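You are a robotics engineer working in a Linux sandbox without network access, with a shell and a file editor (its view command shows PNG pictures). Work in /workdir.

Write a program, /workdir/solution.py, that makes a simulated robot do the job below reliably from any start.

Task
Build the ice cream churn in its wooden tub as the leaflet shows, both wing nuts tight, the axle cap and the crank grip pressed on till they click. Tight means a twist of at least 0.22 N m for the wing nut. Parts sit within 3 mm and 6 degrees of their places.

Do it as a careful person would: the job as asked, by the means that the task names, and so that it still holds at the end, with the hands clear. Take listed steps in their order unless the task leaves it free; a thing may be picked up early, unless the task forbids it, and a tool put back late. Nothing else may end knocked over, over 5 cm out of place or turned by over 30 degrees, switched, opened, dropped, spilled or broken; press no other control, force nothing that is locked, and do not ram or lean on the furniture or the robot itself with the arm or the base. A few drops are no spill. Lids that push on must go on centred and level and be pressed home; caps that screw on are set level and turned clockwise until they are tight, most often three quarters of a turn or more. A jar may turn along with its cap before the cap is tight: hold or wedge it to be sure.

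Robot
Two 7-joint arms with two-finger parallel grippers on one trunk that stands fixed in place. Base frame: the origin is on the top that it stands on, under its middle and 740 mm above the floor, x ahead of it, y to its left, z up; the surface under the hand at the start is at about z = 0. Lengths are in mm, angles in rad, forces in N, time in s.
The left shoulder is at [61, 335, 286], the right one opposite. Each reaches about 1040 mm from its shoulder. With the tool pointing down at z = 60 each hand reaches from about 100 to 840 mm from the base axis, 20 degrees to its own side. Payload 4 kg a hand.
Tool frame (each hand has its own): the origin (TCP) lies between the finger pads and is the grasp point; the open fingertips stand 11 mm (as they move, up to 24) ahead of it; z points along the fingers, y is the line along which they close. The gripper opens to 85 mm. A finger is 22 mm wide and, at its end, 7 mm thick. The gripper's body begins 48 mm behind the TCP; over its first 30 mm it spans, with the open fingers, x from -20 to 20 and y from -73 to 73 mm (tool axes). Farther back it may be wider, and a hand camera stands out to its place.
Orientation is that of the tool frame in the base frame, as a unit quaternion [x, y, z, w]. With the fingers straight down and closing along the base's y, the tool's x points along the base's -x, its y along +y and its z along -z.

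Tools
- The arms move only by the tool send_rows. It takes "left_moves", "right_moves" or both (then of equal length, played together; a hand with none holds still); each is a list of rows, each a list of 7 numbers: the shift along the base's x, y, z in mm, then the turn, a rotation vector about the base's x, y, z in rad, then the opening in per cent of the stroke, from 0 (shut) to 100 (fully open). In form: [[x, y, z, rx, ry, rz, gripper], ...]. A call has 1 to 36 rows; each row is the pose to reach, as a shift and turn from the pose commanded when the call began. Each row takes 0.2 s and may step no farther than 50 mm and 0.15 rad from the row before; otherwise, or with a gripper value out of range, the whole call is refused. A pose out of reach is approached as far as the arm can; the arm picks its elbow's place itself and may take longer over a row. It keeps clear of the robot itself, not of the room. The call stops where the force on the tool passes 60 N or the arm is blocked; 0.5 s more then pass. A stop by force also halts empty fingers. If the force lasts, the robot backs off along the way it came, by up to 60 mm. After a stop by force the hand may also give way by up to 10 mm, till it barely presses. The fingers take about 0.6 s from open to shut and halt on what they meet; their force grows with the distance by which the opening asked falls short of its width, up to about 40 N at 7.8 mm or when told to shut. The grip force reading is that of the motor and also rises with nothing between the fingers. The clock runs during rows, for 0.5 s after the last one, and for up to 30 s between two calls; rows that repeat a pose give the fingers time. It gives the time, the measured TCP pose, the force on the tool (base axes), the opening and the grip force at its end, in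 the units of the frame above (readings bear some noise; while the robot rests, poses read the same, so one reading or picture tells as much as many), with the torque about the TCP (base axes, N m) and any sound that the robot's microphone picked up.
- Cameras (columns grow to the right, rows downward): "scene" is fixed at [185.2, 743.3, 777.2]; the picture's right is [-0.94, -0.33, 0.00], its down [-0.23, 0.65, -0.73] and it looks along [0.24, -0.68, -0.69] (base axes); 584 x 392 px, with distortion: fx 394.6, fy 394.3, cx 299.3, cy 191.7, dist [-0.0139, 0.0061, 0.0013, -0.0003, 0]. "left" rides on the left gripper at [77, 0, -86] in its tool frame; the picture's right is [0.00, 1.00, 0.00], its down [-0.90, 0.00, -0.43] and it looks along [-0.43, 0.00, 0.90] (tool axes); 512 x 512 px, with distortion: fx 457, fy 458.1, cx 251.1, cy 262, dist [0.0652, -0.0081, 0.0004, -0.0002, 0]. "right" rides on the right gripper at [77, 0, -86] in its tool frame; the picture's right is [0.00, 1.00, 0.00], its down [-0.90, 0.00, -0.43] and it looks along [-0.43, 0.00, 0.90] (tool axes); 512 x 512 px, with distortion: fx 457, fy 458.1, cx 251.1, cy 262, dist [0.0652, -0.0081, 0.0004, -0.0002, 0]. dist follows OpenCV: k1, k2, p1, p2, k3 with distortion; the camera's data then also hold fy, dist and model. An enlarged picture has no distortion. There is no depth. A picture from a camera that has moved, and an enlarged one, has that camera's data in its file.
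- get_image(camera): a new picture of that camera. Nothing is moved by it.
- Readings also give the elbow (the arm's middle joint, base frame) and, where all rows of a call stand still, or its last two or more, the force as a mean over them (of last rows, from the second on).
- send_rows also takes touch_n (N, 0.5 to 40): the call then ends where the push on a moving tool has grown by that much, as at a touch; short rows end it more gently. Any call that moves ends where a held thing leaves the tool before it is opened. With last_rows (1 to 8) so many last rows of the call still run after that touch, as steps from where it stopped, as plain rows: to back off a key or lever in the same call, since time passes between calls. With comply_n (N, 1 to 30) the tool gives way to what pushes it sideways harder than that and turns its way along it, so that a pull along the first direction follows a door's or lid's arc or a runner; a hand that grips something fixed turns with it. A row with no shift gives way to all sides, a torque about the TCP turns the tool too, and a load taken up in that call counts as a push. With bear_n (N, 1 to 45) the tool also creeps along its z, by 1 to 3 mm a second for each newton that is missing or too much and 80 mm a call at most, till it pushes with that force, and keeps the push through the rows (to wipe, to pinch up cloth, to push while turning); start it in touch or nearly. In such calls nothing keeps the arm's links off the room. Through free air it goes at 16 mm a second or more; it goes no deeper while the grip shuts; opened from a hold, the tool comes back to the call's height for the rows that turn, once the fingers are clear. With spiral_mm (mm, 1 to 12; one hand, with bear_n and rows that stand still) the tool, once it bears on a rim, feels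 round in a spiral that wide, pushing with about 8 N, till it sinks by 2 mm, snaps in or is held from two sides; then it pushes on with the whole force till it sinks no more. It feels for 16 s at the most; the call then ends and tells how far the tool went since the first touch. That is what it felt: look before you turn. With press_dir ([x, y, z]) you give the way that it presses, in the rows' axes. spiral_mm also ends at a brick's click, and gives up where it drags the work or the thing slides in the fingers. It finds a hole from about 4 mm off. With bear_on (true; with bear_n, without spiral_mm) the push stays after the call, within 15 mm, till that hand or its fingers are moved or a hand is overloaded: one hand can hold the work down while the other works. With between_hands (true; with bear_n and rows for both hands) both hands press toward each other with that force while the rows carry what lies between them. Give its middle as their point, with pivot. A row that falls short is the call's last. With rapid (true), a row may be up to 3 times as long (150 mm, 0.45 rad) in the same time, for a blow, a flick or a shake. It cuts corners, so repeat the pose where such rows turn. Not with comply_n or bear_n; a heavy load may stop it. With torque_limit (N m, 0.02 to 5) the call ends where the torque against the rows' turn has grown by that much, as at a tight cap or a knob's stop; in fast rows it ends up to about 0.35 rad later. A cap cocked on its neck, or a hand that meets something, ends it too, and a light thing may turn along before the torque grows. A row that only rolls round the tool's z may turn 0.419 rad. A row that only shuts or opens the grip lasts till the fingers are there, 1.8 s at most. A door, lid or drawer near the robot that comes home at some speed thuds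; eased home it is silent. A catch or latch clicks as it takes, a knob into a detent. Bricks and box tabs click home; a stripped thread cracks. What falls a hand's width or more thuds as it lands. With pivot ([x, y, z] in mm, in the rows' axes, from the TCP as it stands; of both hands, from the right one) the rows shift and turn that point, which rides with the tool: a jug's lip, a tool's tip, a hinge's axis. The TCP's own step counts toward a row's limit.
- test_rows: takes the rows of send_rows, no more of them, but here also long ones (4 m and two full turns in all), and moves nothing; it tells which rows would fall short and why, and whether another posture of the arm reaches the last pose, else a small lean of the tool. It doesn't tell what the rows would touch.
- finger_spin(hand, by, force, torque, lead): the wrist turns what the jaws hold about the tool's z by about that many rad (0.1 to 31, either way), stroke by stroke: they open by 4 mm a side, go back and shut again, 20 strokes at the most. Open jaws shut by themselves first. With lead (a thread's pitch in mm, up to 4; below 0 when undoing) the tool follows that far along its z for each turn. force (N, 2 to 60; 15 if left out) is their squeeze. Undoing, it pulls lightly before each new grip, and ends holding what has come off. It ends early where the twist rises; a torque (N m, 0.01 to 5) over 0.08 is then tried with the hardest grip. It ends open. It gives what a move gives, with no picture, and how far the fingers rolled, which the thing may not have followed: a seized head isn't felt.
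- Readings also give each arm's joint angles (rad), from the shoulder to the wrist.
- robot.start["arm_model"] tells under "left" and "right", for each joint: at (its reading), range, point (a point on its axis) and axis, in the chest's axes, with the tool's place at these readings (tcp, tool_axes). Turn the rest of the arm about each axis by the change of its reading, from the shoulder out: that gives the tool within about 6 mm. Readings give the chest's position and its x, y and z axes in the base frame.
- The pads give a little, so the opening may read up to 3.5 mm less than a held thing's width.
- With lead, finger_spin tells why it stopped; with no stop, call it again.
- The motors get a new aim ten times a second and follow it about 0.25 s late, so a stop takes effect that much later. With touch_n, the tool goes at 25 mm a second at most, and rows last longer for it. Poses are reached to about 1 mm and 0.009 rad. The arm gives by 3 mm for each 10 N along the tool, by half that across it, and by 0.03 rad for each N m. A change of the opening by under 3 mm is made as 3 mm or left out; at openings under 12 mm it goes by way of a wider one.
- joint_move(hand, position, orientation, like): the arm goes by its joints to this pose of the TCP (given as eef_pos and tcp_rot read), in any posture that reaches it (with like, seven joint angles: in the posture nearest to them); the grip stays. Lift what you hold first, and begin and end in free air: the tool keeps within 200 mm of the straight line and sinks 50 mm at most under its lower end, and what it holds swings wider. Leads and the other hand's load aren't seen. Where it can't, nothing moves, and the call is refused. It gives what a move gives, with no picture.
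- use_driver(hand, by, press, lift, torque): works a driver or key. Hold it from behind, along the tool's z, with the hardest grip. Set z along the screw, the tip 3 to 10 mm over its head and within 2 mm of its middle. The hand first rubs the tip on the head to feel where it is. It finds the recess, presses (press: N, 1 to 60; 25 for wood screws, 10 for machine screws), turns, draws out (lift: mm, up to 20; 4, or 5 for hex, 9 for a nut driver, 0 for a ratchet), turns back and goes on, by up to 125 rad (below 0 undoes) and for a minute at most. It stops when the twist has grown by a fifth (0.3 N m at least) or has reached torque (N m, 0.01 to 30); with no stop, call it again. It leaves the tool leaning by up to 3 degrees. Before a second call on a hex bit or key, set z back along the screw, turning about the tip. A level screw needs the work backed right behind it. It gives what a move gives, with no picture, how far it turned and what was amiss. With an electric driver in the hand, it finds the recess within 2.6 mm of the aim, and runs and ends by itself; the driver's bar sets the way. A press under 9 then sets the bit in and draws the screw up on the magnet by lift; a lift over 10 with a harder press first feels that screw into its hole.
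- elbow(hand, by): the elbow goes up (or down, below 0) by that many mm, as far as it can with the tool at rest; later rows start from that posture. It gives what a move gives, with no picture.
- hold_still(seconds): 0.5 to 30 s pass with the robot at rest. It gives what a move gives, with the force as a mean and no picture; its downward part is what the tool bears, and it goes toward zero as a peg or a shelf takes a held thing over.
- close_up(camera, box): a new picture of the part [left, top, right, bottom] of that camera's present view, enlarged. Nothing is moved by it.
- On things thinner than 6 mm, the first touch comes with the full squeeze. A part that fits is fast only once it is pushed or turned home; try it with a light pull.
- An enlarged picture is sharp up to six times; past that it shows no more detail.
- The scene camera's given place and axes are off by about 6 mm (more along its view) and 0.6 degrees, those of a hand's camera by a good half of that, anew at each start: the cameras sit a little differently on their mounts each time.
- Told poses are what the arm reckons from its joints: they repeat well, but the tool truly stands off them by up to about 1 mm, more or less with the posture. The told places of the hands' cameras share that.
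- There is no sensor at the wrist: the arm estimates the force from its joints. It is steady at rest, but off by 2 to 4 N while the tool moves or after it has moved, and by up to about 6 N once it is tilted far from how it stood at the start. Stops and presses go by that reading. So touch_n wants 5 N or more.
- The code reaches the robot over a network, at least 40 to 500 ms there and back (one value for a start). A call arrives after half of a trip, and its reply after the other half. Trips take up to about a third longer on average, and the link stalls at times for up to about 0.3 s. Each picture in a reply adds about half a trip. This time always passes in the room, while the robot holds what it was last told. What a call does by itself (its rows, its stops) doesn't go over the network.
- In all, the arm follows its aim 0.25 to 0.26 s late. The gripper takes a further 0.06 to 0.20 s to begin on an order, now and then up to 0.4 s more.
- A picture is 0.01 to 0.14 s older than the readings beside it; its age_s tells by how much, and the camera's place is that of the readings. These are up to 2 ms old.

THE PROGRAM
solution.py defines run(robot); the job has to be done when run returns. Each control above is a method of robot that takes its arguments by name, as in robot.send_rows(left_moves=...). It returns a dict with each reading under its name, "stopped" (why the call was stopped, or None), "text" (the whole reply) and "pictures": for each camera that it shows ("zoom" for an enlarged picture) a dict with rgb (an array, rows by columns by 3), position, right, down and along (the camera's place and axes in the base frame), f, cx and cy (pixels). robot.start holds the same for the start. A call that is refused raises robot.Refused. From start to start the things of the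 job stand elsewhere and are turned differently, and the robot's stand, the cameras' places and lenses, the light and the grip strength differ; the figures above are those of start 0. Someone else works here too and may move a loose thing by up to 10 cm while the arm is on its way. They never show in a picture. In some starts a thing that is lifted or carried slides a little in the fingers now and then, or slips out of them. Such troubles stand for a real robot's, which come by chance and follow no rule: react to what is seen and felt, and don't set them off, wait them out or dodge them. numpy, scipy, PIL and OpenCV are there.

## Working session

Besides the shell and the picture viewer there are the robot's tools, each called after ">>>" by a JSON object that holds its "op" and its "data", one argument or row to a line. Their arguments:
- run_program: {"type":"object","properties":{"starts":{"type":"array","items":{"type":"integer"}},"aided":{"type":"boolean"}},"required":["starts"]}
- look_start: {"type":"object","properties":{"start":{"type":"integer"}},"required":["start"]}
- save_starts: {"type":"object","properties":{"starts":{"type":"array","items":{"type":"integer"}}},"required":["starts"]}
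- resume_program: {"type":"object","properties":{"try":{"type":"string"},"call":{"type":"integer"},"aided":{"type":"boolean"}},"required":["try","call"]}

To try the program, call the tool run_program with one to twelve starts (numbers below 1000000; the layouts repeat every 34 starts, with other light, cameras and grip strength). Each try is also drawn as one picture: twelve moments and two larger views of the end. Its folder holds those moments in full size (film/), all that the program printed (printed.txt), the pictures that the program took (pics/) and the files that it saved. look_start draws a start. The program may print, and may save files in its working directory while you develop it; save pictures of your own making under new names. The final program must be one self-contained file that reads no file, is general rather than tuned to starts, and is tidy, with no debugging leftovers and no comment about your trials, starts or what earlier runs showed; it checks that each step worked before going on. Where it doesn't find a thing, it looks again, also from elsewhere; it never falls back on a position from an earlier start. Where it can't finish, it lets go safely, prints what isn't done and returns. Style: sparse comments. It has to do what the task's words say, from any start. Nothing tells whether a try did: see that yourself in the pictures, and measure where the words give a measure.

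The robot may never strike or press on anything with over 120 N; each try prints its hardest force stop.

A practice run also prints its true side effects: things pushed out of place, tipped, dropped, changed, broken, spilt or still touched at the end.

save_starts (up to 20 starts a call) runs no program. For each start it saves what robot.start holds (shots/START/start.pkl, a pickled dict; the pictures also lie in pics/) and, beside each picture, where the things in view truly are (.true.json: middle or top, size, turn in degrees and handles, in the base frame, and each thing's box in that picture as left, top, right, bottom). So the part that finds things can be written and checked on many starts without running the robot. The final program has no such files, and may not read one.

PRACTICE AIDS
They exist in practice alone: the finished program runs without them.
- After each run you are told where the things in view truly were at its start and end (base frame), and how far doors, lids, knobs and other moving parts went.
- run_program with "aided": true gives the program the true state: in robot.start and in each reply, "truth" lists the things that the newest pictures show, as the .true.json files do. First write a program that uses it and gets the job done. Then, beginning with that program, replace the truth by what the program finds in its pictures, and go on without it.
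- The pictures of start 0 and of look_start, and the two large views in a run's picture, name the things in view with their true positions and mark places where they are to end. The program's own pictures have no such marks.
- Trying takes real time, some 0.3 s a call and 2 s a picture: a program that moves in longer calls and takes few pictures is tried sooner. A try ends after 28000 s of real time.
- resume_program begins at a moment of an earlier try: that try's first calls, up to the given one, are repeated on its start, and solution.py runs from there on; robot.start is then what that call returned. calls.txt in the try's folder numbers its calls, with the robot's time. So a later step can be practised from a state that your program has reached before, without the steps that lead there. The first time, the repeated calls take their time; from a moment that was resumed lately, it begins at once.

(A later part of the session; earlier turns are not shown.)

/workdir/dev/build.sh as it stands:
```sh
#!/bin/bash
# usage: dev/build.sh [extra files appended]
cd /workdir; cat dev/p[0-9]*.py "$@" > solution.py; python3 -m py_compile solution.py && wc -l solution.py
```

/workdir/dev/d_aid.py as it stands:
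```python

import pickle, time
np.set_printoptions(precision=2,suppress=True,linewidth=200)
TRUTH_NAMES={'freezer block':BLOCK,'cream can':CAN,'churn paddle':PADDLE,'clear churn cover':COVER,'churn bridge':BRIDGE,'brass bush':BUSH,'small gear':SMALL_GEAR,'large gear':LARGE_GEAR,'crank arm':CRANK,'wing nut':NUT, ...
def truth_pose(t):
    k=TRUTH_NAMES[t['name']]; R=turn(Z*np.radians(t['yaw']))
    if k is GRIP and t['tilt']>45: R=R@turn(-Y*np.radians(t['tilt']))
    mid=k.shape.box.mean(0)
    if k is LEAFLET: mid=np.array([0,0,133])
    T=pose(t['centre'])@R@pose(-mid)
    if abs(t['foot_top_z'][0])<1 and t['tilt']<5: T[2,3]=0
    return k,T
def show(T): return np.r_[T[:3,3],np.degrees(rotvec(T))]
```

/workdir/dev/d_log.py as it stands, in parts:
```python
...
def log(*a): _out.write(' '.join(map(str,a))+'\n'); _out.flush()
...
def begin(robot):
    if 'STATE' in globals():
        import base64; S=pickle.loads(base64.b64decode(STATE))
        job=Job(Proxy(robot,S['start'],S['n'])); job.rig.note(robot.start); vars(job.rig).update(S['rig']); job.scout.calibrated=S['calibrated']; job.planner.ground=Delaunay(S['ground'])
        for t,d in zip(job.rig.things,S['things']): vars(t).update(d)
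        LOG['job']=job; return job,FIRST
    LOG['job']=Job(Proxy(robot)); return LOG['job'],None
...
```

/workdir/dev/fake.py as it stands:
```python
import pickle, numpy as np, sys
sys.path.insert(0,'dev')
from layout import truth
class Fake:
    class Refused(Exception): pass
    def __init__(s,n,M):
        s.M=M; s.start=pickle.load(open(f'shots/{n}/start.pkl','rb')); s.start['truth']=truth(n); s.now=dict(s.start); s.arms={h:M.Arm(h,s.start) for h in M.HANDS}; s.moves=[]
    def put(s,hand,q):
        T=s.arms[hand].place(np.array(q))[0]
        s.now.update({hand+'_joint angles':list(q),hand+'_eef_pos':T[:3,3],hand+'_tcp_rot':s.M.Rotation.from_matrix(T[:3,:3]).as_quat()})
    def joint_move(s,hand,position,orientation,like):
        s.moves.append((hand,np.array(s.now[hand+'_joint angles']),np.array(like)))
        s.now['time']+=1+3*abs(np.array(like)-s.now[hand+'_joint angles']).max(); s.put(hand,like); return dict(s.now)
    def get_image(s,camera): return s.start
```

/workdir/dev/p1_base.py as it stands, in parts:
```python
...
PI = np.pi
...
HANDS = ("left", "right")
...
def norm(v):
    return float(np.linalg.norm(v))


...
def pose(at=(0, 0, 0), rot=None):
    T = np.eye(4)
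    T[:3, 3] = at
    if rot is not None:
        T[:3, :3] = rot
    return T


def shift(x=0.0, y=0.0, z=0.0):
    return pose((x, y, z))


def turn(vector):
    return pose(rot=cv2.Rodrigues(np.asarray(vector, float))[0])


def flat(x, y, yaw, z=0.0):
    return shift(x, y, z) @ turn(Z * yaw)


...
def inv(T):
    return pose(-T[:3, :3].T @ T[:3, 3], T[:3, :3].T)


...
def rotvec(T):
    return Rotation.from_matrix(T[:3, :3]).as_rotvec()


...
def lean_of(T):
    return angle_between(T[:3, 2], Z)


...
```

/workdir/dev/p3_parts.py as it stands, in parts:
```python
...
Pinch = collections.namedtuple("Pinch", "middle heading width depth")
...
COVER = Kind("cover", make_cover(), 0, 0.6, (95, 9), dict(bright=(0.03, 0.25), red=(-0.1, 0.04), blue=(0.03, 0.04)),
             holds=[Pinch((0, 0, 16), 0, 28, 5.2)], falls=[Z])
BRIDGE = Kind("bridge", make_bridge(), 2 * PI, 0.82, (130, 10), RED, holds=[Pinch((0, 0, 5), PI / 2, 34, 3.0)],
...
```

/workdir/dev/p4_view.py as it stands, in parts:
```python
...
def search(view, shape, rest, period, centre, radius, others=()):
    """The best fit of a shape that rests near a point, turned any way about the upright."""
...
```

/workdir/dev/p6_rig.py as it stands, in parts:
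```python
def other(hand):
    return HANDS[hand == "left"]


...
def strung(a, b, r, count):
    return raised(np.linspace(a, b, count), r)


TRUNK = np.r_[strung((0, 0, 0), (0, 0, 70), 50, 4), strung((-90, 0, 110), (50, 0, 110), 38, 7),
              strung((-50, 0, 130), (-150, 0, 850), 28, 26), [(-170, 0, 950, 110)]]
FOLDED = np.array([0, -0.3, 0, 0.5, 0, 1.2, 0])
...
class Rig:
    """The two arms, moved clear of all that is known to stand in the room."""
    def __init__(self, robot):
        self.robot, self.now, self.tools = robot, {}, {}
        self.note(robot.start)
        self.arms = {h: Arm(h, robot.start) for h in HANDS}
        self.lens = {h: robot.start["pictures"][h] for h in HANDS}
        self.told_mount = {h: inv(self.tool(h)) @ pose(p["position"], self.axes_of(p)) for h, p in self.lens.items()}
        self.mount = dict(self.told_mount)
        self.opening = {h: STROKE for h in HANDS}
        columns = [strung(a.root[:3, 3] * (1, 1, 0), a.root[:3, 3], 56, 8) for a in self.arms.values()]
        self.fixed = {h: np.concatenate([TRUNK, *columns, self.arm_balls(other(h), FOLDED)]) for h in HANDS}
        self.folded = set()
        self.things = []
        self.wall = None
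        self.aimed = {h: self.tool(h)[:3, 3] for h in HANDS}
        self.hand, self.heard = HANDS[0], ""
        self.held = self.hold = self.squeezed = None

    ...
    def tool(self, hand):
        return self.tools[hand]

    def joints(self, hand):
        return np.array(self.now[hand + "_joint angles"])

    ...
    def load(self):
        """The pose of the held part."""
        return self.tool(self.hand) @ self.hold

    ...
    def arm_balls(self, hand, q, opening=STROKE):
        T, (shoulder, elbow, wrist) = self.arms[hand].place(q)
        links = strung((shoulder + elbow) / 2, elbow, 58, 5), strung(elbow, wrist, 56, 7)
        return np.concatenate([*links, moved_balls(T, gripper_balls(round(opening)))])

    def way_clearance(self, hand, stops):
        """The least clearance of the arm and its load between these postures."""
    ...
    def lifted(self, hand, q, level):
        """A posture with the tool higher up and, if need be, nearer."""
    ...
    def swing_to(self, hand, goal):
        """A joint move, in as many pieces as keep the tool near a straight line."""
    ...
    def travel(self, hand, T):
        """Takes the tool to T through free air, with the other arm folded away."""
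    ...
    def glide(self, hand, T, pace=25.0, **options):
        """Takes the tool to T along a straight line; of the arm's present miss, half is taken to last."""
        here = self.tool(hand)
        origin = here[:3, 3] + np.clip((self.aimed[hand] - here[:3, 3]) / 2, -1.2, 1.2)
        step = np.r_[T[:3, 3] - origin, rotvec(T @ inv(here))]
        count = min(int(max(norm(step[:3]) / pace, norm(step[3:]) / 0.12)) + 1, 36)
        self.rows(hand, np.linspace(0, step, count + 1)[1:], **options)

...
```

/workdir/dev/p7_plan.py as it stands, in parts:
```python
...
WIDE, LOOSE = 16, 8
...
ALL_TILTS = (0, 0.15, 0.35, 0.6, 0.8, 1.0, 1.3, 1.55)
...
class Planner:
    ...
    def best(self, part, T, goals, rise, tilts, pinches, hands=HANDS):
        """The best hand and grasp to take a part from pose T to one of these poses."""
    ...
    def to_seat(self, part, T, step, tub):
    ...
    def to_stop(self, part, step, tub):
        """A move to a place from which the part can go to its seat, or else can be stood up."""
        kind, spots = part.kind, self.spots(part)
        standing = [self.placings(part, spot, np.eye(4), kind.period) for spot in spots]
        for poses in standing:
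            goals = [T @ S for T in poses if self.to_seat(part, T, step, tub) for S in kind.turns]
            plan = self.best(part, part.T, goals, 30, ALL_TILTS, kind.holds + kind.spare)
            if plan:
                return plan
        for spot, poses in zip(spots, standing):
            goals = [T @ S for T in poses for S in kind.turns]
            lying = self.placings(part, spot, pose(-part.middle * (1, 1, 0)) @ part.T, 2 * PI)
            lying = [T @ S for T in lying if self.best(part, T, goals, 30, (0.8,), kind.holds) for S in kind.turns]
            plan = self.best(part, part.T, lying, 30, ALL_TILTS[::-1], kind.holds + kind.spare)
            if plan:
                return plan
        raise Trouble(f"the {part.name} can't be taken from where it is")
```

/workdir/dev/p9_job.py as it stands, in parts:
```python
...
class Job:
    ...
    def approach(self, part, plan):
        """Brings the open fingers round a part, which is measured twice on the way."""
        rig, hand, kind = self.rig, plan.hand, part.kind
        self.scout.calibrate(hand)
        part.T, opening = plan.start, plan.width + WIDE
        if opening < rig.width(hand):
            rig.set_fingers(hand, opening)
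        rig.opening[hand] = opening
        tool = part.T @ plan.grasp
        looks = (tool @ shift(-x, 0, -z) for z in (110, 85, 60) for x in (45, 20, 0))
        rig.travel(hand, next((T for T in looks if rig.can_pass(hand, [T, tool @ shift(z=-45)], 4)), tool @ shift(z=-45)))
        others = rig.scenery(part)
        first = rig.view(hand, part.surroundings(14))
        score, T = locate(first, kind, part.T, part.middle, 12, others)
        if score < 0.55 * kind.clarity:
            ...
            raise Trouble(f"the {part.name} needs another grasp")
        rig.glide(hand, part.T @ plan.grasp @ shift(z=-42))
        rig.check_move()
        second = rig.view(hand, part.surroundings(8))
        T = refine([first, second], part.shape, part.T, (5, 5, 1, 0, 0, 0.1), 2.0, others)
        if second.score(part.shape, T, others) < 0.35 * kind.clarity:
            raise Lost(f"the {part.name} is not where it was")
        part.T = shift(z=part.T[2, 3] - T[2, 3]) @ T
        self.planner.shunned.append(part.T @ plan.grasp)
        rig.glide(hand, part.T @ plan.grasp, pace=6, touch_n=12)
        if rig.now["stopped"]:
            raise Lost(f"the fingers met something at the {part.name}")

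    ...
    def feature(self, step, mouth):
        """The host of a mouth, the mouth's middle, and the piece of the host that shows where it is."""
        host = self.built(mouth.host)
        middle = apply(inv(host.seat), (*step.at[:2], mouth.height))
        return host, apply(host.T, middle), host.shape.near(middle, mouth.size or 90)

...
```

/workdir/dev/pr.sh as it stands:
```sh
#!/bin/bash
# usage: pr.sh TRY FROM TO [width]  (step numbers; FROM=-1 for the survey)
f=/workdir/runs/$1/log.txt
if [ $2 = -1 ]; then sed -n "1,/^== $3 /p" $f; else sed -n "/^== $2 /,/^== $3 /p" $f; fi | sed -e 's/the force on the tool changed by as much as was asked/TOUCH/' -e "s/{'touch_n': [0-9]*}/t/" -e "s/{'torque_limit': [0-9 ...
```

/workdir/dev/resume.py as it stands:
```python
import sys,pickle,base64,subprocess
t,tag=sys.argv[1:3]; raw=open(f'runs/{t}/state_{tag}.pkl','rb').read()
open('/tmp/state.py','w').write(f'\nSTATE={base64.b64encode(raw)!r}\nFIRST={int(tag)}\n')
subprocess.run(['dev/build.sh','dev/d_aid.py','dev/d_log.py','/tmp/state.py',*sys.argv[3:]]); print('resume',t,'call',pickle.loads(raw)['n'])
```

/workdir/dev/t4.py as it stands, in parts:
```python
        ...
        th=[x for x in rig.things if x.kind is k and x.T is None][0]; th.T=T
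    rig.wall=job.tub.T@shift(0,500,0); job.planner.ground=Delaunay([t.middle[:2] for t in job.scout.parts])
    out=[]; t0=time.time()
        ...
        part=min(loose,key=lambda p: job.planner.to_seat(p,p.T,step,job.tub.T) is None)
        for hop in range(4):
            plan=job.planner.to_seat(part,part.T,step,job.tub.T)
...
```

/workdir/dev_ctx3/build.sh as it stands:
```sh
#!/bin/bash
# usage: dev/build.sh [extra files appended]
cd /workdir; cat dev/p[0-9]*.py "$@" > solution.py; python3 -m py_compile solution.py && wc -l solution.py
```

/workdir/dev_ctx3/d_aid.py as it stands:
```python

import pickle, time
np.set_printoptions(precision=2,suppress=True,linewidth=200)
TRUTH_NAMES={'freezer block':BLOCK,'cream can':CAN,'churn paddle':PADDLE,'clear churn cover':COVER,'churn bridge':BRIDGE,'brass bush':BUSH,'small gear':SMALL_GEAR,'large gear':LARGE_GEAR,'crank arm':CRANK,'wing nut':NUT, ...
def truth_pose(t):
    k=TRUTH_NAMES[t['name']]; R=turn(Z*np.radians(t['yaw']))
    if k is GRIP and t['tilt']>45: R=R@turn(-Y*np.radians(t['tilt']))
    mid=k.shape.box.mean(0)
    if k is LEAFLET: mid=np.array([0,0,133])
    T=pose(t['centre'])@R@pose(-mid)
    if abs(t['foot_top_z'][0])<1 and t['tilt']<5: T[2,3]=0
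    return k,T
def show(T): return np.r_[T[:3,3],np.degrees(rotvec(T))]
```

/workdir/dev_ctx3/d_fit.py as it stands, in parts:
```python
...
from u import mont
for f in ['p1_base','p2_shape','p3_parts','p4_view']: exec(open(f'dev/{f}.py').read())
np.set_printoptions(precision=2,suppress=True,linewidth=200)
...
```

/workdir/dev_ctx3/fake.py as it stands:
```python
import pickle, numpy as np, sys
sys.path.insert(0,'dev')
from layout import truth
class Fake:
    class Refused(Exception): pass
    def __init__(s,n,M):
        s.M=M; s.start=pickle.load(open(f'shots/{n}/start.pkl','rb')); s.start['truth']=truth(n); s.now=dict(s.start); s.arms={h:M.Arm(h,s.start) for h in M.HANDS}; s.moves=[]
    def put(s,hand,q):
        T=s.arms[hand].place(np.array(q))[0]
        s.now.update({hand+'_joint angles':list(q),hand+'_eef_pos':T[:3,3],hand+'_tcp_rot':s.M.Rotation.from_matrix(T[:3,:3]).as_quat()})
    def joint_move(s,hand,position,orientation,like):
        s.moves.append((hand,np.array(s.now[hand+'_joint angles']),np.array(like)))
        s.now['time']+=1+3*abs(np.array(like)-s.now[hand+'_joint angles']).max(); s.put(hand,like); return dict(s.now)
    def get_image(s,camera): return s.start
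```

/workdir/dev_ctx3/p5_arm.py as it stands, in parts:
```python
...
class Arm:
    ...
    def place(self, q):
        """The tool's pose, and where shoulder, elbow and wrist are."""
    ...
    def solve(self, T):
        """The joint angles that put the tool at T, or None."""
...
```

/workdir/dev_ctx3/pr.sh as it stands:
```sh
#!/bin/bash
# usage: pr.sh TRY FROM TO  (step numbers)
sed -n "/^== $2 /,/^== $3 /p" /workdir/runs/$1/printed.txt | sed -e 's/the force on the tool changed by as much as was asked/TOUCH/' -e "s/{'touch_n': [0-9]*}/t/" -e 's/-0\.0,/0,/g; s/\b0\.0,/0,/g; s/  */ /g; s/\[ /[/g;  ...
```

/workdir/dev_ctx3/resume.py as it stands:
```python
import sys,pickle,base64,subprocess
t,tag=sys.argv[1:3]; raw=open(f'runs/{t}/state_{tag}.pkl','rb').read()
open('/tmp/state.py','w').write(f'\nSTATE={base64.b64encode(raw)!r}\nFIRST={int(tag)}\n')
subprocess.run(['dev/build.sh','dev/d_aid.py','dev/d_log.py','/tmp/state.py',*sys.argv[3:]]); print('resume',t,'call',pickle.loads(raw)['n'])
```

View /workdir/runs/018_start19/film.png

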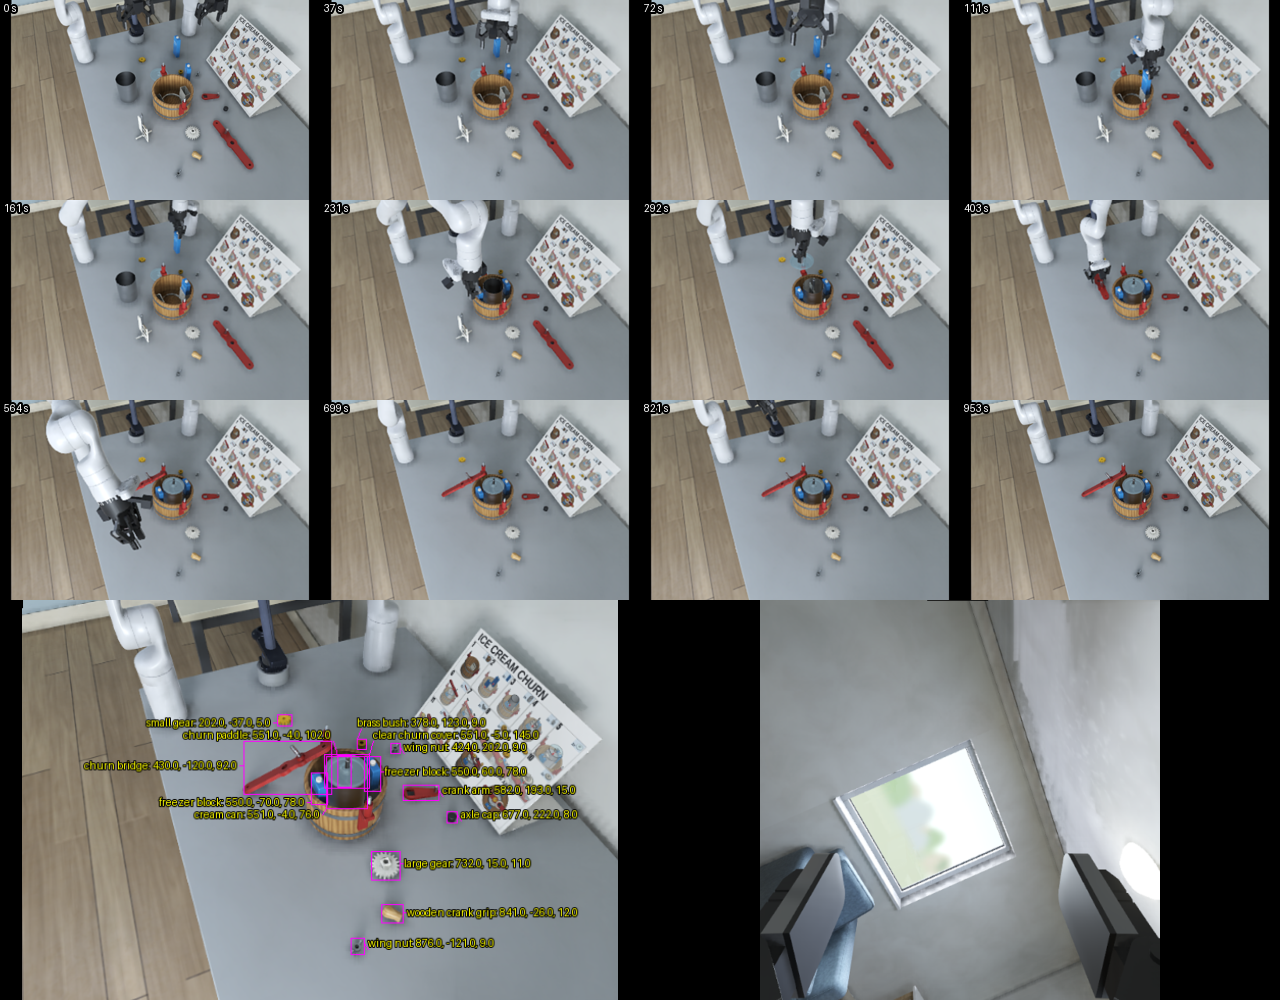

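```bash
cd /workdir && grep -n -B14 "left the fingers" runs/018_start19/log.txt | cut -c1-190 | tail -16; grep -n -B8 "left the fingers" runs/018_start6/log.txt | cut -c1-190; bash dev/pr.sh 018_start12 0 1 170 | head -12; tail -5 runs/018_start12/calls.txt | cut -c1-400
```

```text
316-471 #275 back_off l [0.0, -0.2, 24.0, 0.0]  tcp=[ 350.5 -107.7   53.9] F=[-1.0, -0.4, -1.4] w=42.5  
317-473 #276 lift_clear l [-0.0, -0.2, 30.1, 0.0] {'touch_n': 20} tcp=[ 350.6 -107.4   83.8] F=[-0.8, -0.7, -2.4] w=42.5  
318-  plan bridge left cost=0.3 w=34 tilt=0/0 from [ 351. -107.    0.    0.    0.    0.] to [550.  -5. 160.   0.   0.  -0.] cpu=47
319-   [97] locate_approach bridge d=[-1.5 -1.2 -0.   0.  -0.   0.1] sc=0.69>0.95/209 at [ 349.5 -108.1   -0.     0.    -0.     0.1] true-est=[-0.5  1.1  0.5] yaw=0.0 tilt=0
320-477 #279 approach l [43.6, -0.9, -67.9, 0.0]  tcp=[ 349.6 -107.7   67.6] F=[-2.5, 0.9, 0.7] w=49.6  
321-   [98] approach bridge d=[ 0.1  0.4 -0.2 -0.   0.   0.2] sc=0.84>0.90/252 at [ 349.5 -107.7   -0.2   -0.     0.     0.3] true-est=[-0.5  0.7  0.7] yaw=0.0 tilt=0
322-480 #281 approach l [-0.0, 0.0, -42.1, 0.0] {'touch_n': 12} tcp=[ 349.3 -107.6   25.3] F=[-1.3, -0.2, 1.4] w=49.6  
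323-482 #282 pick l [0.0, 0.0, 0.0, 0.0]  tcp=[ 349.6 -107.6   25.6] F=[-1.5, -0.3, 0.5] w=34.1  
324-483 #283 lift_clear l [0.0, 0.1, 30.1, 0.0] {'touch_n': 20} part=[ 349.6 -107.7   30. ] F=[-1.2, -0.3, -3.5] w=34.1  
325-   [99] measure_hold bridge d=[-0.1  0.   0.6  0.  -0.3  0.2] sc=0.82>0.89/190 at [ 349.5 -107.7   29.4    0.1    0.4    0.1] true-est=[-0.7 -0.3  1.1] yaw=0.0 tilt=0
326-!! TROUBLE Trouble there is no room over the seat ['insert', 'aim', 'lookout']
327-486 #285 lift_clear l [-0.1, -0.0, 29.9, 0.0] {'touch_n': 20} part=[ 349.6 -108.    59.9] F=[-1.1, 1.0, -4.3] w=34.1  
328-487 #286 swing_to l  J part=[ 349.3 -108.7  160.4] F=[-0.8, 0.5, -3.4] w=34.1  
329-490 #287 swing_to l  J part=[501.1 -27.1 293.3] F=[-0.5, -0.8, 0.3] w=0.0 the held thing left the tool thud
330:!! TROUBLE Lost the bridge left the fingers ['go', 'swing_to', 'call', 'call']
411-729 #343 lift_clear r [-0.0, 0.1, 30.3, 0.0] {'touch_n': 20} tcp=[261.7 -13.6  84.8] F=[-0.6, -2.5, -1.1] w=41.5  
412-  plan bridge right cost=1.9 w=34 tilt=0/0 from [262. -14.   0.   0.   0.   0.] to [ 350. -214.  160.   -0.    0.  -45.] cpu=91
413-   [118] locate_approach bridge d=[ 0.5  0.7 -0.   0.   0.  -0. ] sc=0.80>0.90/293 at [262.1 -12.9  -0.    0.    0.   -0. ] true-est=[ 0.9 -0.1  0.5] yaw=0.0 tilt=0
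414-733 #346 approach r [-44.7, 0.7, -68.4, -0.0]  tcp=[261.7 -13.   67.3] F=[1.5, -1.2, 3.7] w=49.7  
415-   [119] approach bridge d=[ 0.2 -0.1 -1.  -0.  -0.   0. ] sc=0.77>0.88/304 at [262.3 -13.   -1.    0.    0.   -0. ] true-est=[ 0.7 -0.   1.5] yaw=0.0 tilt=0
416-736 #348 approach r [0.5, -0.1, -41.8, -0.0] {'touch_n': 12} tcp=[261.9 -13.1  25.4] F=[0.0, -1.1, 1.5] w=49.7  
417-738 #349 pick r [0.0, 0.0, 0.0, 0.0]  tcp=[261.9 -13.1  25.6] F=[0.5, -1.0, 2.9] w=34.1  
418-740 #350 lift_clear r [-0.2, -0.1, 30.2, 0.0] {'touch_n': 20} part=[263.3 -12.3  30.7] F=[0.1, -2.4, 0.2] w=0.0 the held thing left the tool 
419:!! TROUBLE Lost the bridge left the fingers ['glide', 'rows', 'call', 'call']
--
510-913 #429 lift_clear r [0.1, -0.1, 30.2, 0.0] {'touch_n': 20} tcp=[262.  -14.1  79.1] F=[-0.4, -2.8, -1.2] w=41.5  
511-  plan bridge right cost=1.9 w=34 tilt=0/0 from [262. -14.   0.   0.   0.   0.] to [ 350. -214.  160.   -0.    0.  -45.] cpu=100
512-   [140] locate_approach bridge d=[ 0.3  0.9 -0.   0.   0.  -0.2] sc=0.75>0.89/293 at [261.9 -12.6  -0.    0.    0.   -0.2] true-est=[ 1.1 -0.4  0.5] yaw=0.0 tilt=0
513-918 #432 approach r [-44.7, 0.7, -68.4, -0.0]  tcp=[261.9 -12.9  67.2] F=[-1.1, -0.1, 1.7] w=49.7  
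514-   [141] approach bridge d=[ 0.1 -0.1 -0.6 -0.  -0.  -0. ] sc=0.86>0.89/303 at [262.  -12.7  -0.6   0.   -0.   -0.2] true-est=[ 1.  -0.3  1.1] yaw=0.0 tilt=0
515-921 #434 approach r [0.2, 0.2, -41.7, -0.0] {'touch_n': 12} tcp=[261.9 -12.4  25.7] F=[0.3, -2.1, 1.0] w=49.7  
516-923 #435 pick r [0.0, 0.0, 0.0, 0.0]  tcp=[261.7 -12.8  25.5] F=[0.5, -1.8, 0.2] w=34.1  
517-925 #436 lift_clear r [-0.2, -0.1, 30.1, 0.0] {'touch_n': 20} part=[262.6 -12.5  28.9] F=[-1.2, -0.8, -0.4] w=0.0 the held thing left the tool 
518:!! TROUBLE Lost the bridge left the fingers ['glide', 'rows', 'call', 'call']
== 0 freezer block
 plan freezer block right cost=5.9 w=48 tilt=3/3 from [179 296 0 0 0 -97.] to [312 100 12 0 0 -90.] cpu=19
 calibrate 3 [-2.38 -7.58 -2.4 -0.81 0.16 0.16] [245.55 99.84 0 0 0 -90.14] true-est=[-0.5 0.2 0] yaw=-90.0 tilt=0
89 #60 approach r [0,0,0,0.0] tcp=[278.2 75.9 349.8] F=[0.7,-2.4,-0.6] w=64.1 
!! TROUBLE Trouble joint_move was refused: it found no way there; nothing moved ['go','swing_to','call','call']
90 #62 back_off r [0,0,0,0.0] tcp=[278.3 75.9 349.8] F=[0.6,-2.4,-0.7] w=71.9 
91 #63 back_off r [1.2,-1.3,25.2,0.0] tcp=[278.5 74.8 375.4] F=[0.4,-2.6,-1.5] w=71.9 
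93 #64 lift_clear r [1.2,-1.2,31.2,0.0] t tcp=[279.6 73.5 406.7] F=[1.5,-3.5,-0.6] w=72.5 
 plan freezer block right cost=4.4 w=48 tilt=3/3 from [179 296 0 0 0 83.] to [312 100 12 0 0 90.] cpu=20
94 #65 approach r [0,0,0,0.0] tcp=[279.8 73.6 406.5] F=[1.8,-2.9,-1.1] w=64.4 
!! TROUBLE Trouble joint_move was refused: it found no way there; nothing moved ['go','swing_to','call','call']
95 #67 back_off r [0,0,0,0.0] tcp=[279.7 73.6 406.5] F=[1.9,-2.9,-1.2] w=72.5 
97 127.3 s send_rows
98 128.1 s send_rows
99 128.9 s send_rows
100 131.1 s joint_move
101 133.2 s joint_move
```

```bash
cd /workdir && cat > dev/e5.py <<'EOF'

def run(robot):
    job,first=begin(robot); rig=job.rig; rng=np.random.default_rng(1); res=[]
    rig.things=[]
    for hand,sy in (('right',1),):
        home=pose((300,0,350))@turn(Y*PI)@turn(Z*(PI/2))
        if rig.arms[hand].solve(home) is None: home=home@turn(Z*PI)
        rig.travel(hand,home); q0=rig.joints(hand); n=0
        while n<60:
            if n%3: p=(rng.uniform(60,260),sy*rng.uniform(150,330),rng.uniform(40,330))
            else: p=(rng.uniform(0,130),rng.uniform(-150,150),rng.uniform(40,300))
            T=pose(p)@turn(Y*PI)@turn(Z*rng.uniform(-PI,PI))@turn(Y*rng.choice([0,0,0.15,-0.15,0.35]))
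            q=rig.arms[hand].solve(T)
            if q is None: continue
            b=rig.arm_balls(hand,q); f=rig.fixed[hand]; D=cdist(b[:,:3],f[:,:3])-b[:,3:]-f[:,3]; i,j=np.unravel_index(D.argmin(),D.shape)
            if not 3<D.min()<70: continue
            stops=[q0,rig.lifted(hand,q,350),q]
            if rig.way_clearance(hand,stops)<min(D.min(),35)-1: continue
            n+=1; ok=[]
            for s in stops[1:]:
                try: rig.swing_to(hand,s); ok.append(1)
                except Trouble as e: ok.append(0); break
            step=np.r_[T[:3,3]-rig.tool(hand)[:3,3],rotvec(T@inv(rig.tool(hand)))]
            txt=''
            if not all(ok):
                txt=robot.test_rows(**{hand+'_moves':[[*map(float,r),100] for r in np.linspace(0,step,11)[1:]]})['text']
                try: rig.glide(hand,T,touch_n=15); txt+=f' || miss {norm(rig.tool(hand)[:3,3]-T[:3,3]):.1f} {rig.now["stopped"]} q3={rig.joints(hand)[2]}'
                except Trouble as e: txt+=str(e)
            log('RES',ok,round(D.min()),b[i].round(),f[j].round(),np.round(p),txt[:420].replace('\n',' '))
            try:
                rig.glide(hand,shift(z=max(0,300-rig.tool(hand)[2,3]))@rig.tool(hand)); rig.swing_to(hand,q0)
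            except Trouble as e: log('RES back',e); rig.glide(hand,home)
EOF
dev/build.sh dev/d_aid.py dev/d_log.py dev/e5.py; python3 - <<'EOF'
import json
for s in (12,32,0,8,19):
    t=json.load(open(f'/workdir/shots/{s}/pics/000_scene.true.json'))['things']
    print(s,[(x['name'][:9],x['centre'][:2]) for x in t if x['centre'][0]<220])
EOF
grep -h "locate_confirm" runs/018_*/log.txt | python3 -c "
import sys,re,collections,numpy as np
S=collections.defaultdict(lambda:([],[]))
for l in sys.stdin:
    m=re.search(r'confirm (\w+).*>([-\d.]+)/.*true-est=\[([^\]]*)\]',l)
    if m: S[m[1]][int(np.linalg.norm(np.array(m[3].split(),float))>7)].append(float(m[2]))
for k,(a,b) in S.items(): print(k,'true',sorted(a),'false',sorted(b)[-4:])
"
```

```text
1979 solution.py
12 [('freezer b', [182.0, 298.0]), ('cream can', [27.0, 161.0]), ('large gea', [170.0, -337.0]), ('wing nut', [93.0, -38.0]), ('wooden cr', [125.0, -104.0])]
32 [('freezer b', [-33.0, 88.0]), ('clear chu', [98.0, 199.0]), ('small gea', [156.0, -143.0]), ('wing nut', [149.0, -264.0])]
0 [('small gea', [160.0, 89.0]), ('large gea', [124.0, -125.0]), ('axle cap', [165.0, -213.0])]
8 [('churn bri', [192.0, -163.0])]
19 [('small gea', [202.0, -37.0])]
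freezerblock true [0.66, 0.66, 0.69, 0.74, 0.75, 0.78, 0.78, 0.8, 0.8, 0.81, 0.84, 0.88] false []
creamcan true [0.64, 0.8, 0.84, 0.95] false [0.54]
cover true [0.65, 0.82, 0.83, 0.85] false []
bush true [0.9, 0.96, 0.98, 0.98] false []
axlecap true [0.87, 0.88, 0.95, 0.96] false [0.26, 0.27, 0.28, 0.33]
paddle true [0.51, 0.53, 0.56, 0.6] false [0.31, 0.4, 0.4, 0.41]
wingnut true [0.52, 0.52, 0.59, 0.65, 0.67, 0.68, 0.68] false [0.27, 0.28, 0.28, 0.36]
smallgear true [0.7, 0.7, 0.72, 0.73, 0.73, 0.74, 0.76] false []
bridge true [0.89, 0.91, 0.93, 0.94, 0.94] false [0.45, 0.46, 0.46, 0.47]
crankgrip true [0.8, 0.84, 0.88, 0.91] false [0.23, 0.26, 0.33, 0.67]
largegear true [0.69, 0.72, 0.73, 0.73] false []
crank true [0.87, 0.88, 0.94, 0.95] false [0.36, 0.38]
```

>>> {"op": "run_program", "data": {
  "starts": [8],
  "aided": true
}}

```text
start 8: the program ran to its end; ended at 905 s after 245 calls; force stops 0; side effects: none; picture: runs/019_start8/film.png
truly, at the start (base frame, mm): freezer block middle [735.0, -161.0, 66.0], turned 90.0 degrees; freezer block middle [947.0, -267.0, 66.0], turned 39.0 degrees; cream can middle [580.0, -180.0, 64.0], turned 14.0 degrees; churn paddle middle [277.0, 169.0, 86.0], turned 111.0 degrees; clear churn cover middle [797.0, -49.0, 11.0], turned -98.0 degrees; churn bridge middle [192.0, -163.0, 26.0], turned 122.0 degrees; brass bush middle [716.0, 51.0, 9.0], turned 135.0 degrees; small gear middle [793.0, -221.0, 5.0], turned 51.0 degrees; large gear middle [358.0, -10.0, 11.0], turned -41.0 degrees; crank arm middle [452.0, -224.0, 15.0], turned 4.0 degrees; wing nut middle [465.0, 179.0, 9.0], turned 105.0 degrees; wing nut middle [437.0, -160.0, 9.0], turned -108.0 degrees; axle cap middle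 [484.0, -126.0, 8.0], turned -91.0 degrees; wooden crank grip middle [323.0, -97.0, 12.0], turned 125.0 degrees; leaflet middle [509.0, -394.0, 133.0], turned -177.0 degrees; churn tub middle [550.0, 5.0, 90.0], turned -180.0 degrees
truly, at the end (base frame, mm): freezer block middle [735.0, -161.0, 66.0], turned 90.0 degrees; cream can middle [580.0, -180.0, 64.0], turned 14.0 degrees; churn paddle middle [277.0, 169.0, 86.0], turned 111.0 degrees; clear churn cover middle [797.0, -49.0, 11.0], turned -98.0 degrees; churn bridge middle [192.0, -163.0, 26.0], turned 122.0 degrees; brass bush middle [716.0, 51.0, 9.0], turned 135.0 degrees; large gear middle [358.0, -10.0, 11.0], turned -41.0 degrees; crank arm middle [452.0, -224.0, 15.0], turned 4.0 degrees; wing nut middle [465.0, 179.0, 9.0], turned 105.0 degrees; wing nut middle [437.0, -160.0, 9.0], turned -108.0 degrees; axle cap middle [484.0, -126.0, 8.0], turned -91.0 degrees; wooden crank grip middle [323.0, -97.0, 12.0], turned 125.0 degrees; churn tub middle [550.0, 5.0, 90.0], turned -180.0 degrees
```

```bash
cd /workdir && grep RES runs/019_start8/log.txt | sed 's/  */ /g; s/\. / /g' | sort -k2,3 -s | awk '{print substr($0,1,($0 ~ /0\] [0-9]+ \[/)?330:95)}' | head -70
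```

```text
RES [1, 0] 8 [ 8 -39 141 4.] [ 3 0 110 38.] [ 11 -85 148.] right hand would fall short: row 9, 10 (row 9: the arm would meet the robot's body; short by 9.0 mm and 0.0 rad; no clear posture reaches the last pose from here; it does with the tool turned by [-0.052, 0.262, 0.0] rad about the base axes) || miss 28.9 None q3=-0.094
RES [1, 1] 34 [ 85 81 115 16.] [ 50 0 110 38.] [ 67 135 77.] 
RES [1, 1] 61 [113 225 315 4.] [ 60 330 286 56.] [115 179 321.] 
RES [1, 1] 23 [157 338 282 18.] [ 60 330 286 56.] [185 290 218.] 
RES [1, 1] 7 [ 67 45 102 4.] [ 50 0 110 38.] [111 28 108.] 
RES [1, 1] 69 [ 35 35 597 56.] [-114 0 591 28.] [ 98 165 288.] 
RES [1, 1] 55 [106 210 288 18.] [ 60 330 286 56.] [144 169 224.] 
RES [1, 1] 38 [ 55 71 145 4.] [ 50 0 110 38.] [ 94 46 152.] 
RES [1, 1] 45 [202 222 288 78.] [ 60 330 286 56.] [259 194 114.] 
RES [1, 1] 58 [172 264 205 16.] [ 60 330 204 56.] [205 216 170.] 
RES [1, 1] 47 [ 94 214 336 28.] [ 60 330 286 56.] [ 75 142 241.] 
RES [1, 1] 46 [210 230 286 78.] [ 60 330 286 56.] [210 230 101.] 
RES [1, 1] 64 [208 267 401 78.] [ 60 330 286 56.] [208 267 216.] 
RES [1, 1] 57 [102 175 510 78.] [ -2 335 487 58.] [102 175 325.] 
RES [1, 1] 62 [ 67 209 275 4.] [ 60 330 286 56.] [113 201 279.] 
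RES [1, 1] 8 [ 64 59 124 16.] [ 50 0 110 38.] [105 99 86.] 
RES [1, 1] 49 [230 267 311 78.] [ 60 330 286 56.] [243 243 128.] 
RES [1, 1] 36 [224 309 327 78.] [ 60 330 286 56.] [198 300 144.] 
RES [1, 1] 44 [101 -53 155 4.] [ 50 0 110 38.] [127 -91 164.] 
RES [1, 1] 49 [183 195 254 78.] [ 60 330 245 56.] [183 195 69.] 
RES [1, 1] 53 [167 178 305 78.] [ 60 330 286 56.] [167 178 120.] 
RES [1, 1] 52 [ 36 100 390 78.] [-82 0 360 28.] [ 61 90 207.] 
RES [1, 1] 15 [125 296 302 4.] [ 60 330 286 56.] [132 250 309.] 
RES [1, 1] 51 [124 212 229 28.] [ 60 330 245 56.] [113 154 124.] 
RES [1, 1] 60 [ 71 -73 179 4.] [ 50 0 110 38.] [115 -88 186.] 
RES [1, 1] 55 [229 246 253 78.] [ 60 330 245 56.] [246 307 79.] 
RES [1, 1] 17 [115 260 302 18.] [ 60 330 286 56.] [160 224 239.] 
RES [1, 1] 47 [ 15 19 598 56.] [-114 0 591 28.] [ 12 122 236.] 
RES [1, 1] 46 [164 278 305 16.] [ 60 330 286 56.] [205 237 268.] 
RES [1, 1] 46 [158 264 240 16.] [ 60 330 245 56.] [190 216 203.] 
RES [1, 1] 60 [127 -44 162 4.] [ 50 0 110 38.] [106 -85 169.] 
RES [1, 1] 63 [204 306 213 28.] [ 60 330 204 56.] [230 278 98.] 
RES [1, 1] 37 [ 79 239 311 4.] [ 60 330 286 56.] [109 203 318.] 
RES [1, 1] 49 [ 63 -75 159 4.] [ 50 0 110 38.] [ 94 -110 166.] 
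RES [1, 1] 14 [146 310 290 18.] [ 60 330 286 56.] [169 259 226.] 
RES [1, 1] 44 [172 298 204 16.] [ 60 330 204 56.] [227 318 169.] 
RES [1, 1] 60 [ 27 -45 356 28.] [-78 0 332 28.] [ 37 -82 241.] 
RES [1, 1] 61 [ 94 163 478 78.] [ -2 335 487 58.] [ 94 164 293.] 
RES [1, 1] 53 [128 170 354 78.] [ 60 330 286 56.] [128 170 169.] 
RES [1, 1] 32 [ 56 -7 184 4.] [ 50 0 110 38.] [ 71 37 191.] 
RES [1, 1] 44 [132 225 278 28.] [ 60 330 286 56.] [139 188 163.] 
RES [1, 1] 33 [148 302 291 4.] [ 60 330 286 56.] [155 256 298.] 
RES [1, 1] 58 [ -5 -79 294 18.] [-70 0 274 28.] [ 37 -118 231.] 
RES [1, 1] 42 [ 68 174 459 78.] [ -2 335 487 58.] [ 68 174 274.] 
RES [1, 1] 59 [157 235 330 28.] [ 60 330 286 56.] [199 173 235.] 
RES [1, 1] 69 [ 39 32 362 28.] [-78 0 332 28.] [115 77 280.] 
RES [1, 1] 55 [177 285 184 16.] [ 60 330 204 56.] [231 305 147.] 
RES [1, 1] 19 [109 189 320 78.] [ 60 330 286 56.] [109 189 136.] 
RES [1, 1] 44 [ 12 24 593 56.] [-110 0 562 28.] [107 98 283.] 
RES [1, 1] 47 [194 253 381 78.] [ 60 330 286 56.] [257 257 207.] 
RES [1, 1] 67 [206 248 397 78.] [ 60 330 286 56.] [228 232 214.] 
RES [1, 1] 32 [-21 70 293 28.] [-70 0 274 28.] [ 37 136 211.] 
RES [1, 1] 48 [ 92 234 322 4.] [ 60 330 286 56.] [111 191 326.] 
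RES [1, 1] 48 [174 287 299 18.] [ 60 330 286 56.] [203 238 236.] 
RES [1, 1] 63 [ 48 194 260 18.] [ 60 330 245 56.] [ 82 150 196.] 
RES [1, 1] 43 [112 245 313 4.] [ 60 330 286 56.] [158 237 320.] 
RES [1, 1] 61 [138 254 362 16.] [ 60 330 286 56.] [172 207 325.] 
RES [1, 1] 45 [ 35 73 471 78.] [-94 0 447 28.] [ 48 98 288.] 
RES [1, 1] 47 [143 246 163 16.] [ 60 330 163 56.] [145 187 128.] 
RES [1, 1] 45 [174 304 238 16.] [ 60 330 245 56.] [231 309 201.] 
```

```bash
cd /workdir && cat > dev/e5.py <<'EOF'

_sw=Rig.swing_to
def swing_to(self,hand,q):
    try: _sw(self,hand,q)
    except Trouble as e:
        rig=self; T=rig.arms[hand].place(q)[0]
        b=rig.arm_balls(hand,q); f=rig.fixed[hand]; D=cdist(b[:,:3],f[:,:3])-b[:,3:]-f[:,3]; i,j=np.unravel_index(D.argmin(),D.shape)
        step=np.r_[T[:3,3]-rig.tool(hand)[:3,3],rotvec(T@inv(rig.tool(hand)))]
        print(rig.joints(hand),q,rig.joints(other(hand)),show(T),D.min(),b[i],f[j],rig.robot.test_rows(**{hand+'_moves':[[*map(float,r),100] for r in np.linspace(0,step,11)[1:]]})['text'])
        raise SystemExit
Rig.swing_to=swing_to
EOF
python3 dev/resume.py 018_start12 0 dev/e5.py
```

```text
1961 solution.py
resume 018_start12 call 50
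```

>>> {"op": "resume_program", "data": {
  "try": "018_start12",
  "call": 50,
  "aided": true
}}

```text
start 12: the program ran to its end; ended at 89 s after 12 calls; force stops 0; side effects: none; picture: runs/020_start12/film.png
truly, at the start (base frame, mm): freezer block middle [182.0, 298.0, 66.0], turned -102.0 degrees; freezer block middle [447.0, 187.0, 66.0], turned 108.0 degrees; cream can middle [27.0, 161.0, 64.0], turned -3.0 degrees; churn paddle middle [361.0, -289.0, 86.0], turned -88.0 degrees; clear churn cover middle [285.0, 524.0, 11.0], turned 71.0 degrees; churn bridge middle [260.0, -185.0, 26.0], turned -3.0 degrees; brass bush middle [349.0, 306.0, 9.0], turned 123.0 degrees; small gear middle [481.0, 442.0, 5.0], turned 74.0 degrees; large gear middle [170.0, -337.0, 11.0], turned 12.0 degrees; crank arm middle [463.0, 65.0, 15.0], turned -69.0 degrees; wing nut middle [381.0, 215.0, 9.0], turned 162.0 degrees; wing nut middle [93.0, -38.0, 9.0], turned 56.0 degrees; axle cap middle [435.0, -16.0, 8.0], turned 159.0 degrees; wooden crank grip middle [125.0, -104.0, 12.0], turned 1.0 degrees; leaflet middle [628.0, 76.0, 133.0], turned -90.0 degrees; churn tub middle [245.0, 100.0, 90.0], turned -90.0 degrees
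truly, at the end (base frame, mm): freezer block middle [182.0, 298.0, 66.0], turned -102.0 degrees; freezer block middle [447.0, 187.0, 66.0], turned 108.0 degrees; cream can middle [27.0, 161.0, 64.0], turned -3.0 degrees; churn paddle middle [361.0, -289.0, 86.0], turned -88.0 degrees; clear churn cover middle [285.0, 524.0, 11.0], turned 71.0 degrees; churn bridge middle [260.0, -185.0, 26.0], turned -3.0 degrees; brass bush middle [349.0, 306.0, 9.0], turned 123.0 degrees; small gear middle [481.0, 442.0, 5.0], turned 74.0 degrees; large gear middle [170.0, -337.0, 11.0], turned 12.0 degrees; crank arm middle [463.0, 65.0, 15.0], turned -69.0 degrees; wing nut middle [381.0, 215.0, 9.0], turned 162.0 degrees; wing nut middle [93.0, -38.0, 9.0], turned 56.0 degrees; wooden crank grip middle [125.0, -104.0, 12.0], turned 1.0 degrees; churn tub middle [245.0, 100.0, 90.0], turned -90.0 degrees; leaflet middle [628.0, 76.0, 133.0], turned -90.0 degrees
[ 1.08  0.36  0.01  1.28 -0.    1.5  -1.71] [ 1.41  0.87 -0.    0.72 -0.06  1.55 -1.54] [ 0.   -0.3   0.    0.5  -0.    1.2  -0.01] [ 141.6   300.96  240.93 -179.31   11.69    5.37] 12.02214507204232 [150.13 320.01 340.76  38.  ] [ 59.97 330.12 285.9   56.  ] right hand would fall short: row 10 (row 10: the arm would meet the other arm; short by 12.0 mm and 0.017 rad; no clear posture reaches the last pose from here; it does with the tool turned by [0.209, 0.157, -0.017] rad about the base axes)
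```

```bash
cd /workdir && python3 - <<'EOF'
import re
def sub(f,a,b,n=1):
    s=open(f).read(); assert s.count(a)>=1,(f,a); open(f,'w').write(s.replace(a,b) if n==0 else s.replace(a,b,n))
open('dev/ed.py','w').write('''def sub(f,a,b,n=1):
    f='/workdir/dev/'+f+'.py'; s=open(f).read(); assert s.count(a)>=1,(f,a); open(f,'w').write(s.replace(a,b) if n==0 else s.replace(a,b,n))
''')
EOF
cd dev && python3 - <<'EOF'
from ed import sub
sub('p9_job','mouth.size or 90','mouth.size or 130')
sub('p6_rig','''        self.fixed = {h: np.concatenate([TRUNK, *columns, self.arm_balls(other(h), FOLDED)]) for h in HANDS}
''','''        idle = {h: np.r_[self.arm_balls(h, FOLDED), strung(*self.arms[h].place(FOLDED)[1][:2], 66, 10)] for h in HANDS}
        self.fixed = {h: np.concatenate([TRUNK, *columns, idle[other(h)]]) for h in HANDS}
''')
sub('p9_job','''        part.T, opening = plan.start, plan.width + WIDE
''','''        part.T, opening = plan.start, plan.width + WIDE
        self.planner.shunned.append(part.T @ plan.grasp)
''')
sub('p9_job','''        self.planner.shunned.append(part.T @ plan.grasp)
        rig.glide(hand, part.T @ plan.grasp, pace=6''','''        rig.glide(hand, part.T @ plan.grasp, pace=6''')
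sub('p3_parts','holds=[Pinch((0, 0, 16), 0, 28, 5.2)], falls=[Z])','holds=[Pinch((0, 0, 16), 0, 28, 5.2)], spare=[Pinch((0, 0, 24), 0, 28, 8.5)], falls=[Z])')
sub('p7_plan','''        for poses in standing:
            goals = [T @ S for T in poses if self.to_seat(part, T, step, tub) for S in kind.turns]
            plan = self.best(part, part.T, goals, 30, ALL_TILTS, kind.holds + kind.spare)''','''        tilts = sorted(ALL_TILTS, key=lambda tilt: abs(tilt - lean_of(part.T) / 2))
        for poses in standing:
            goals = [T @ S for T in poses if self.to_seat(part, T, step, tub) for S in kind.turns]
            plan = self.best(part, part.T, goals, 30, tilts, kind.holds + kind.spare)''')
sub('t4','''    rig.wall=''','''    for th,xy in zip([t for t in job.scout.parts if t.T is None],[(1500,0),(1500,300)]): th.T=flat(*xy,0); th.skip=True
    rig.wall=''')
sub('t4','for t in job.scout.parts])','for t in job.scout.parts if not hasattr(t,"skip")])')
sub('t4','for hop in range(4):','for hop in range(4*(not hasattr(part,"skip"))):')
EOF
cd ..; cat > dev/sc.py <<'EOF'
# score statistics per stage and kind from logs
import sys,re,collections,glob,numpy as np
S=collections.defaultdict(lambda:([],[]))
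for f in sum((glob.glob(f'/workdir/runs/{a}*/log.txt') for a in sys.argv[1:]),[]):
  for l in open(f):
    m=re.search(r'\] (\w+) (\w+) d=.*>([-\d.]+)/.*true-est=\[([^\]]*)\]',l) or re.search(r'(cand) ([a-z ]+) ([-\d.]+) .*true-est=\[([^\]]*)\]',l)
    if m: S[m[2].replace(' ',''),m[1]][int(np.linalg.norm(np.array(m[4].split(),float))>8)].append(float(m[3]))
last=None
for (k,w),(a,b) in sorted(S.items()):
    if k!=last: print('\n'+k,end=': '); last=k
    print(w.replace('locate_','L').replace('measure','m')[:7],f'{min(a):.2f}/{np.median(a):.2f}'.replace('0.','.') if a else '-',f'(F{max(b):.2f})'.replace('0.','.') if b else '',end='; ')
print()
EOF
python3 dev/sc.py 018; cat dev/d_data.py | head -12; (python3 dev/t4.py 20 33 5 8 12 1 2 3 4 > /tmp/a.txt & python3 dev/t4.py 6 7 9 10 11 13 14 15 16 32 > /tmp/b.txt; wait; cat /tmp/a.txt /tmp/b.txt)
```

```text
axlecap: cand .79/.95 (F.57); Lconfir .87/.92 (F.33); 
bridge: approac .70/.87 ; cand .85/.88 (F.56); Lapproa .87/.89 ; Lconfir .89/.93 (F.47); m_hold .47/.83 ; 
bush: cand .83/.94 ; Lconfir .90/.97 ; 
cover: approac .63/.64 ; cand .53/.69 ; Lapproa .58/.74 ; Lconfir .65/.82 ; m .77/.81 ; m_hold .53/.69 ; 
crank: cand .77/.80 (F.49); Lconfir .87/.91 (F.38); 
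crankgrip: cand .69/.73 (F.47); Lconfir .80/.86 (F.67); 
creamcan: approac .52/.60 ; cand .78/.83 (F.51); Lapproa .66/.80 ; Lconfir .64/.82 (F.54); m .86/.88 ; m_hold .46/.72 ; pinpoin .91/.95 ; 
freezerblock: approac .67/.84 ; cand .74/.87 ; Lapproa .61/.73 ; Lconfir .66/.78 ; m .82/.84 ; m_hold .71/.85 ; 
largegear: cand .46/.52 ; Lconfir .69/.72 ; 
paddle: approac .26/.53 ; cand .23/.58 (F.47); Lapproa .36/.60 ; Lconfir .51/.55 (F.41); m .57/.58 ; m_hold .27/.53 (F.55); pinpoin .52/.63 ; 
smallgear: cand .17/.43 ; Lconfir .70/.73 ; 
tub: aim .66/.74 ; m_tub .64/.67 ; 
wingnut: cand .13/.37 (F.37); Lconfir .52/.65 (F.36); 
import sys,pickle,glob,json; sys.path[:0]=['dev','.']
from u import mont
from layout import truth
for f in sorted(glob.glob('dev/p[0-9]*.py'))+['dev/d_aid.py']: exec(compile(open(f).read(),f,'exec'))
def fingers(tool,width): return [(FINGER, tool @ turn(Z * a) @ shift(0, width / 2, finger_tip(width))) for a in (0, PI)]
def logview(l,mount=np.eye(4)):
    v=View(dict(rgb=l['rgb'],f=l['f'],cx=l['centre'][0],cy=l['centre'][1]),l['told']@mount,fingers(l['tool'],l['width'])); v.tool=l['tool']; return v
def dataset(shots=True):
    for s in (6,12,17,25):
        D=pickle.load(open(f'runs/010_start{s}/log.pkl','rb'))
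        for i,l in enumerate(D['log']): yield f'{s}:{i}{l["tag"]}',logview(l),[truth_pose(t) for t in D['truth']]
    for s in range(34 if shots else 0):
20 5 s can:r w4 20/20 | cover:l w28 46/46 | bush:l w25 20/20 | gear:l w40 20/20 | grip:r w27 38/46
33 4 s block:r w22 20/20 | cover:r w28 34/34 | nut:l w16 20/20 | grip:l w27 38/46
5 5 s can:r w4 20/20 | cover:l w28 46/46 | nut:r w16 0/0 | grip:r w27 38/46
8 6 s block:r w22 46/46 | cover:r w28 20/20 | bush:l w25 9/9 | grip:r w27 38/46
12 7 s nut:l w38 20/20 | grip:l w27 5/5 | grip:l w27 38/46
1 4 s nut:l w16 9/9 | grip:l w27 38/46
2 6 s grip:l w27 5/5 | grip:r w27 38/46
3 2 s 
4 6 s bush:l w25 20/20 | cap:r w22 20/20 | grip:r w27 38/46
6 5 s grip:r w27 5/5 | grip:l w27 38/46
7 6 s crank:l w8 9/9 | grip:r w27 6/6 | grip:r w27 37/46
9 10 s FAIL crank grip [ 198. -364.]
10 6 s nut:l w38 9/9 | grip:r w27 5/5 | grip:r w27 38/46
11 4 s nut:r w16 9/9 | bush:r w25 20/20 | gear:r w40 20/20
13 2 s grip:r w27 38/46
14 3 s grip:r w27 38/46
15 4 s grip:r w27 38/46
16 11 s nut:l w38 20/20 | gear:r w18 34/34 | FAIL crank grip [ 194. -513.]
32 3 s nut:r w38 9/9 | nut:l w38 9/9 | grip:r w27 38/46
```

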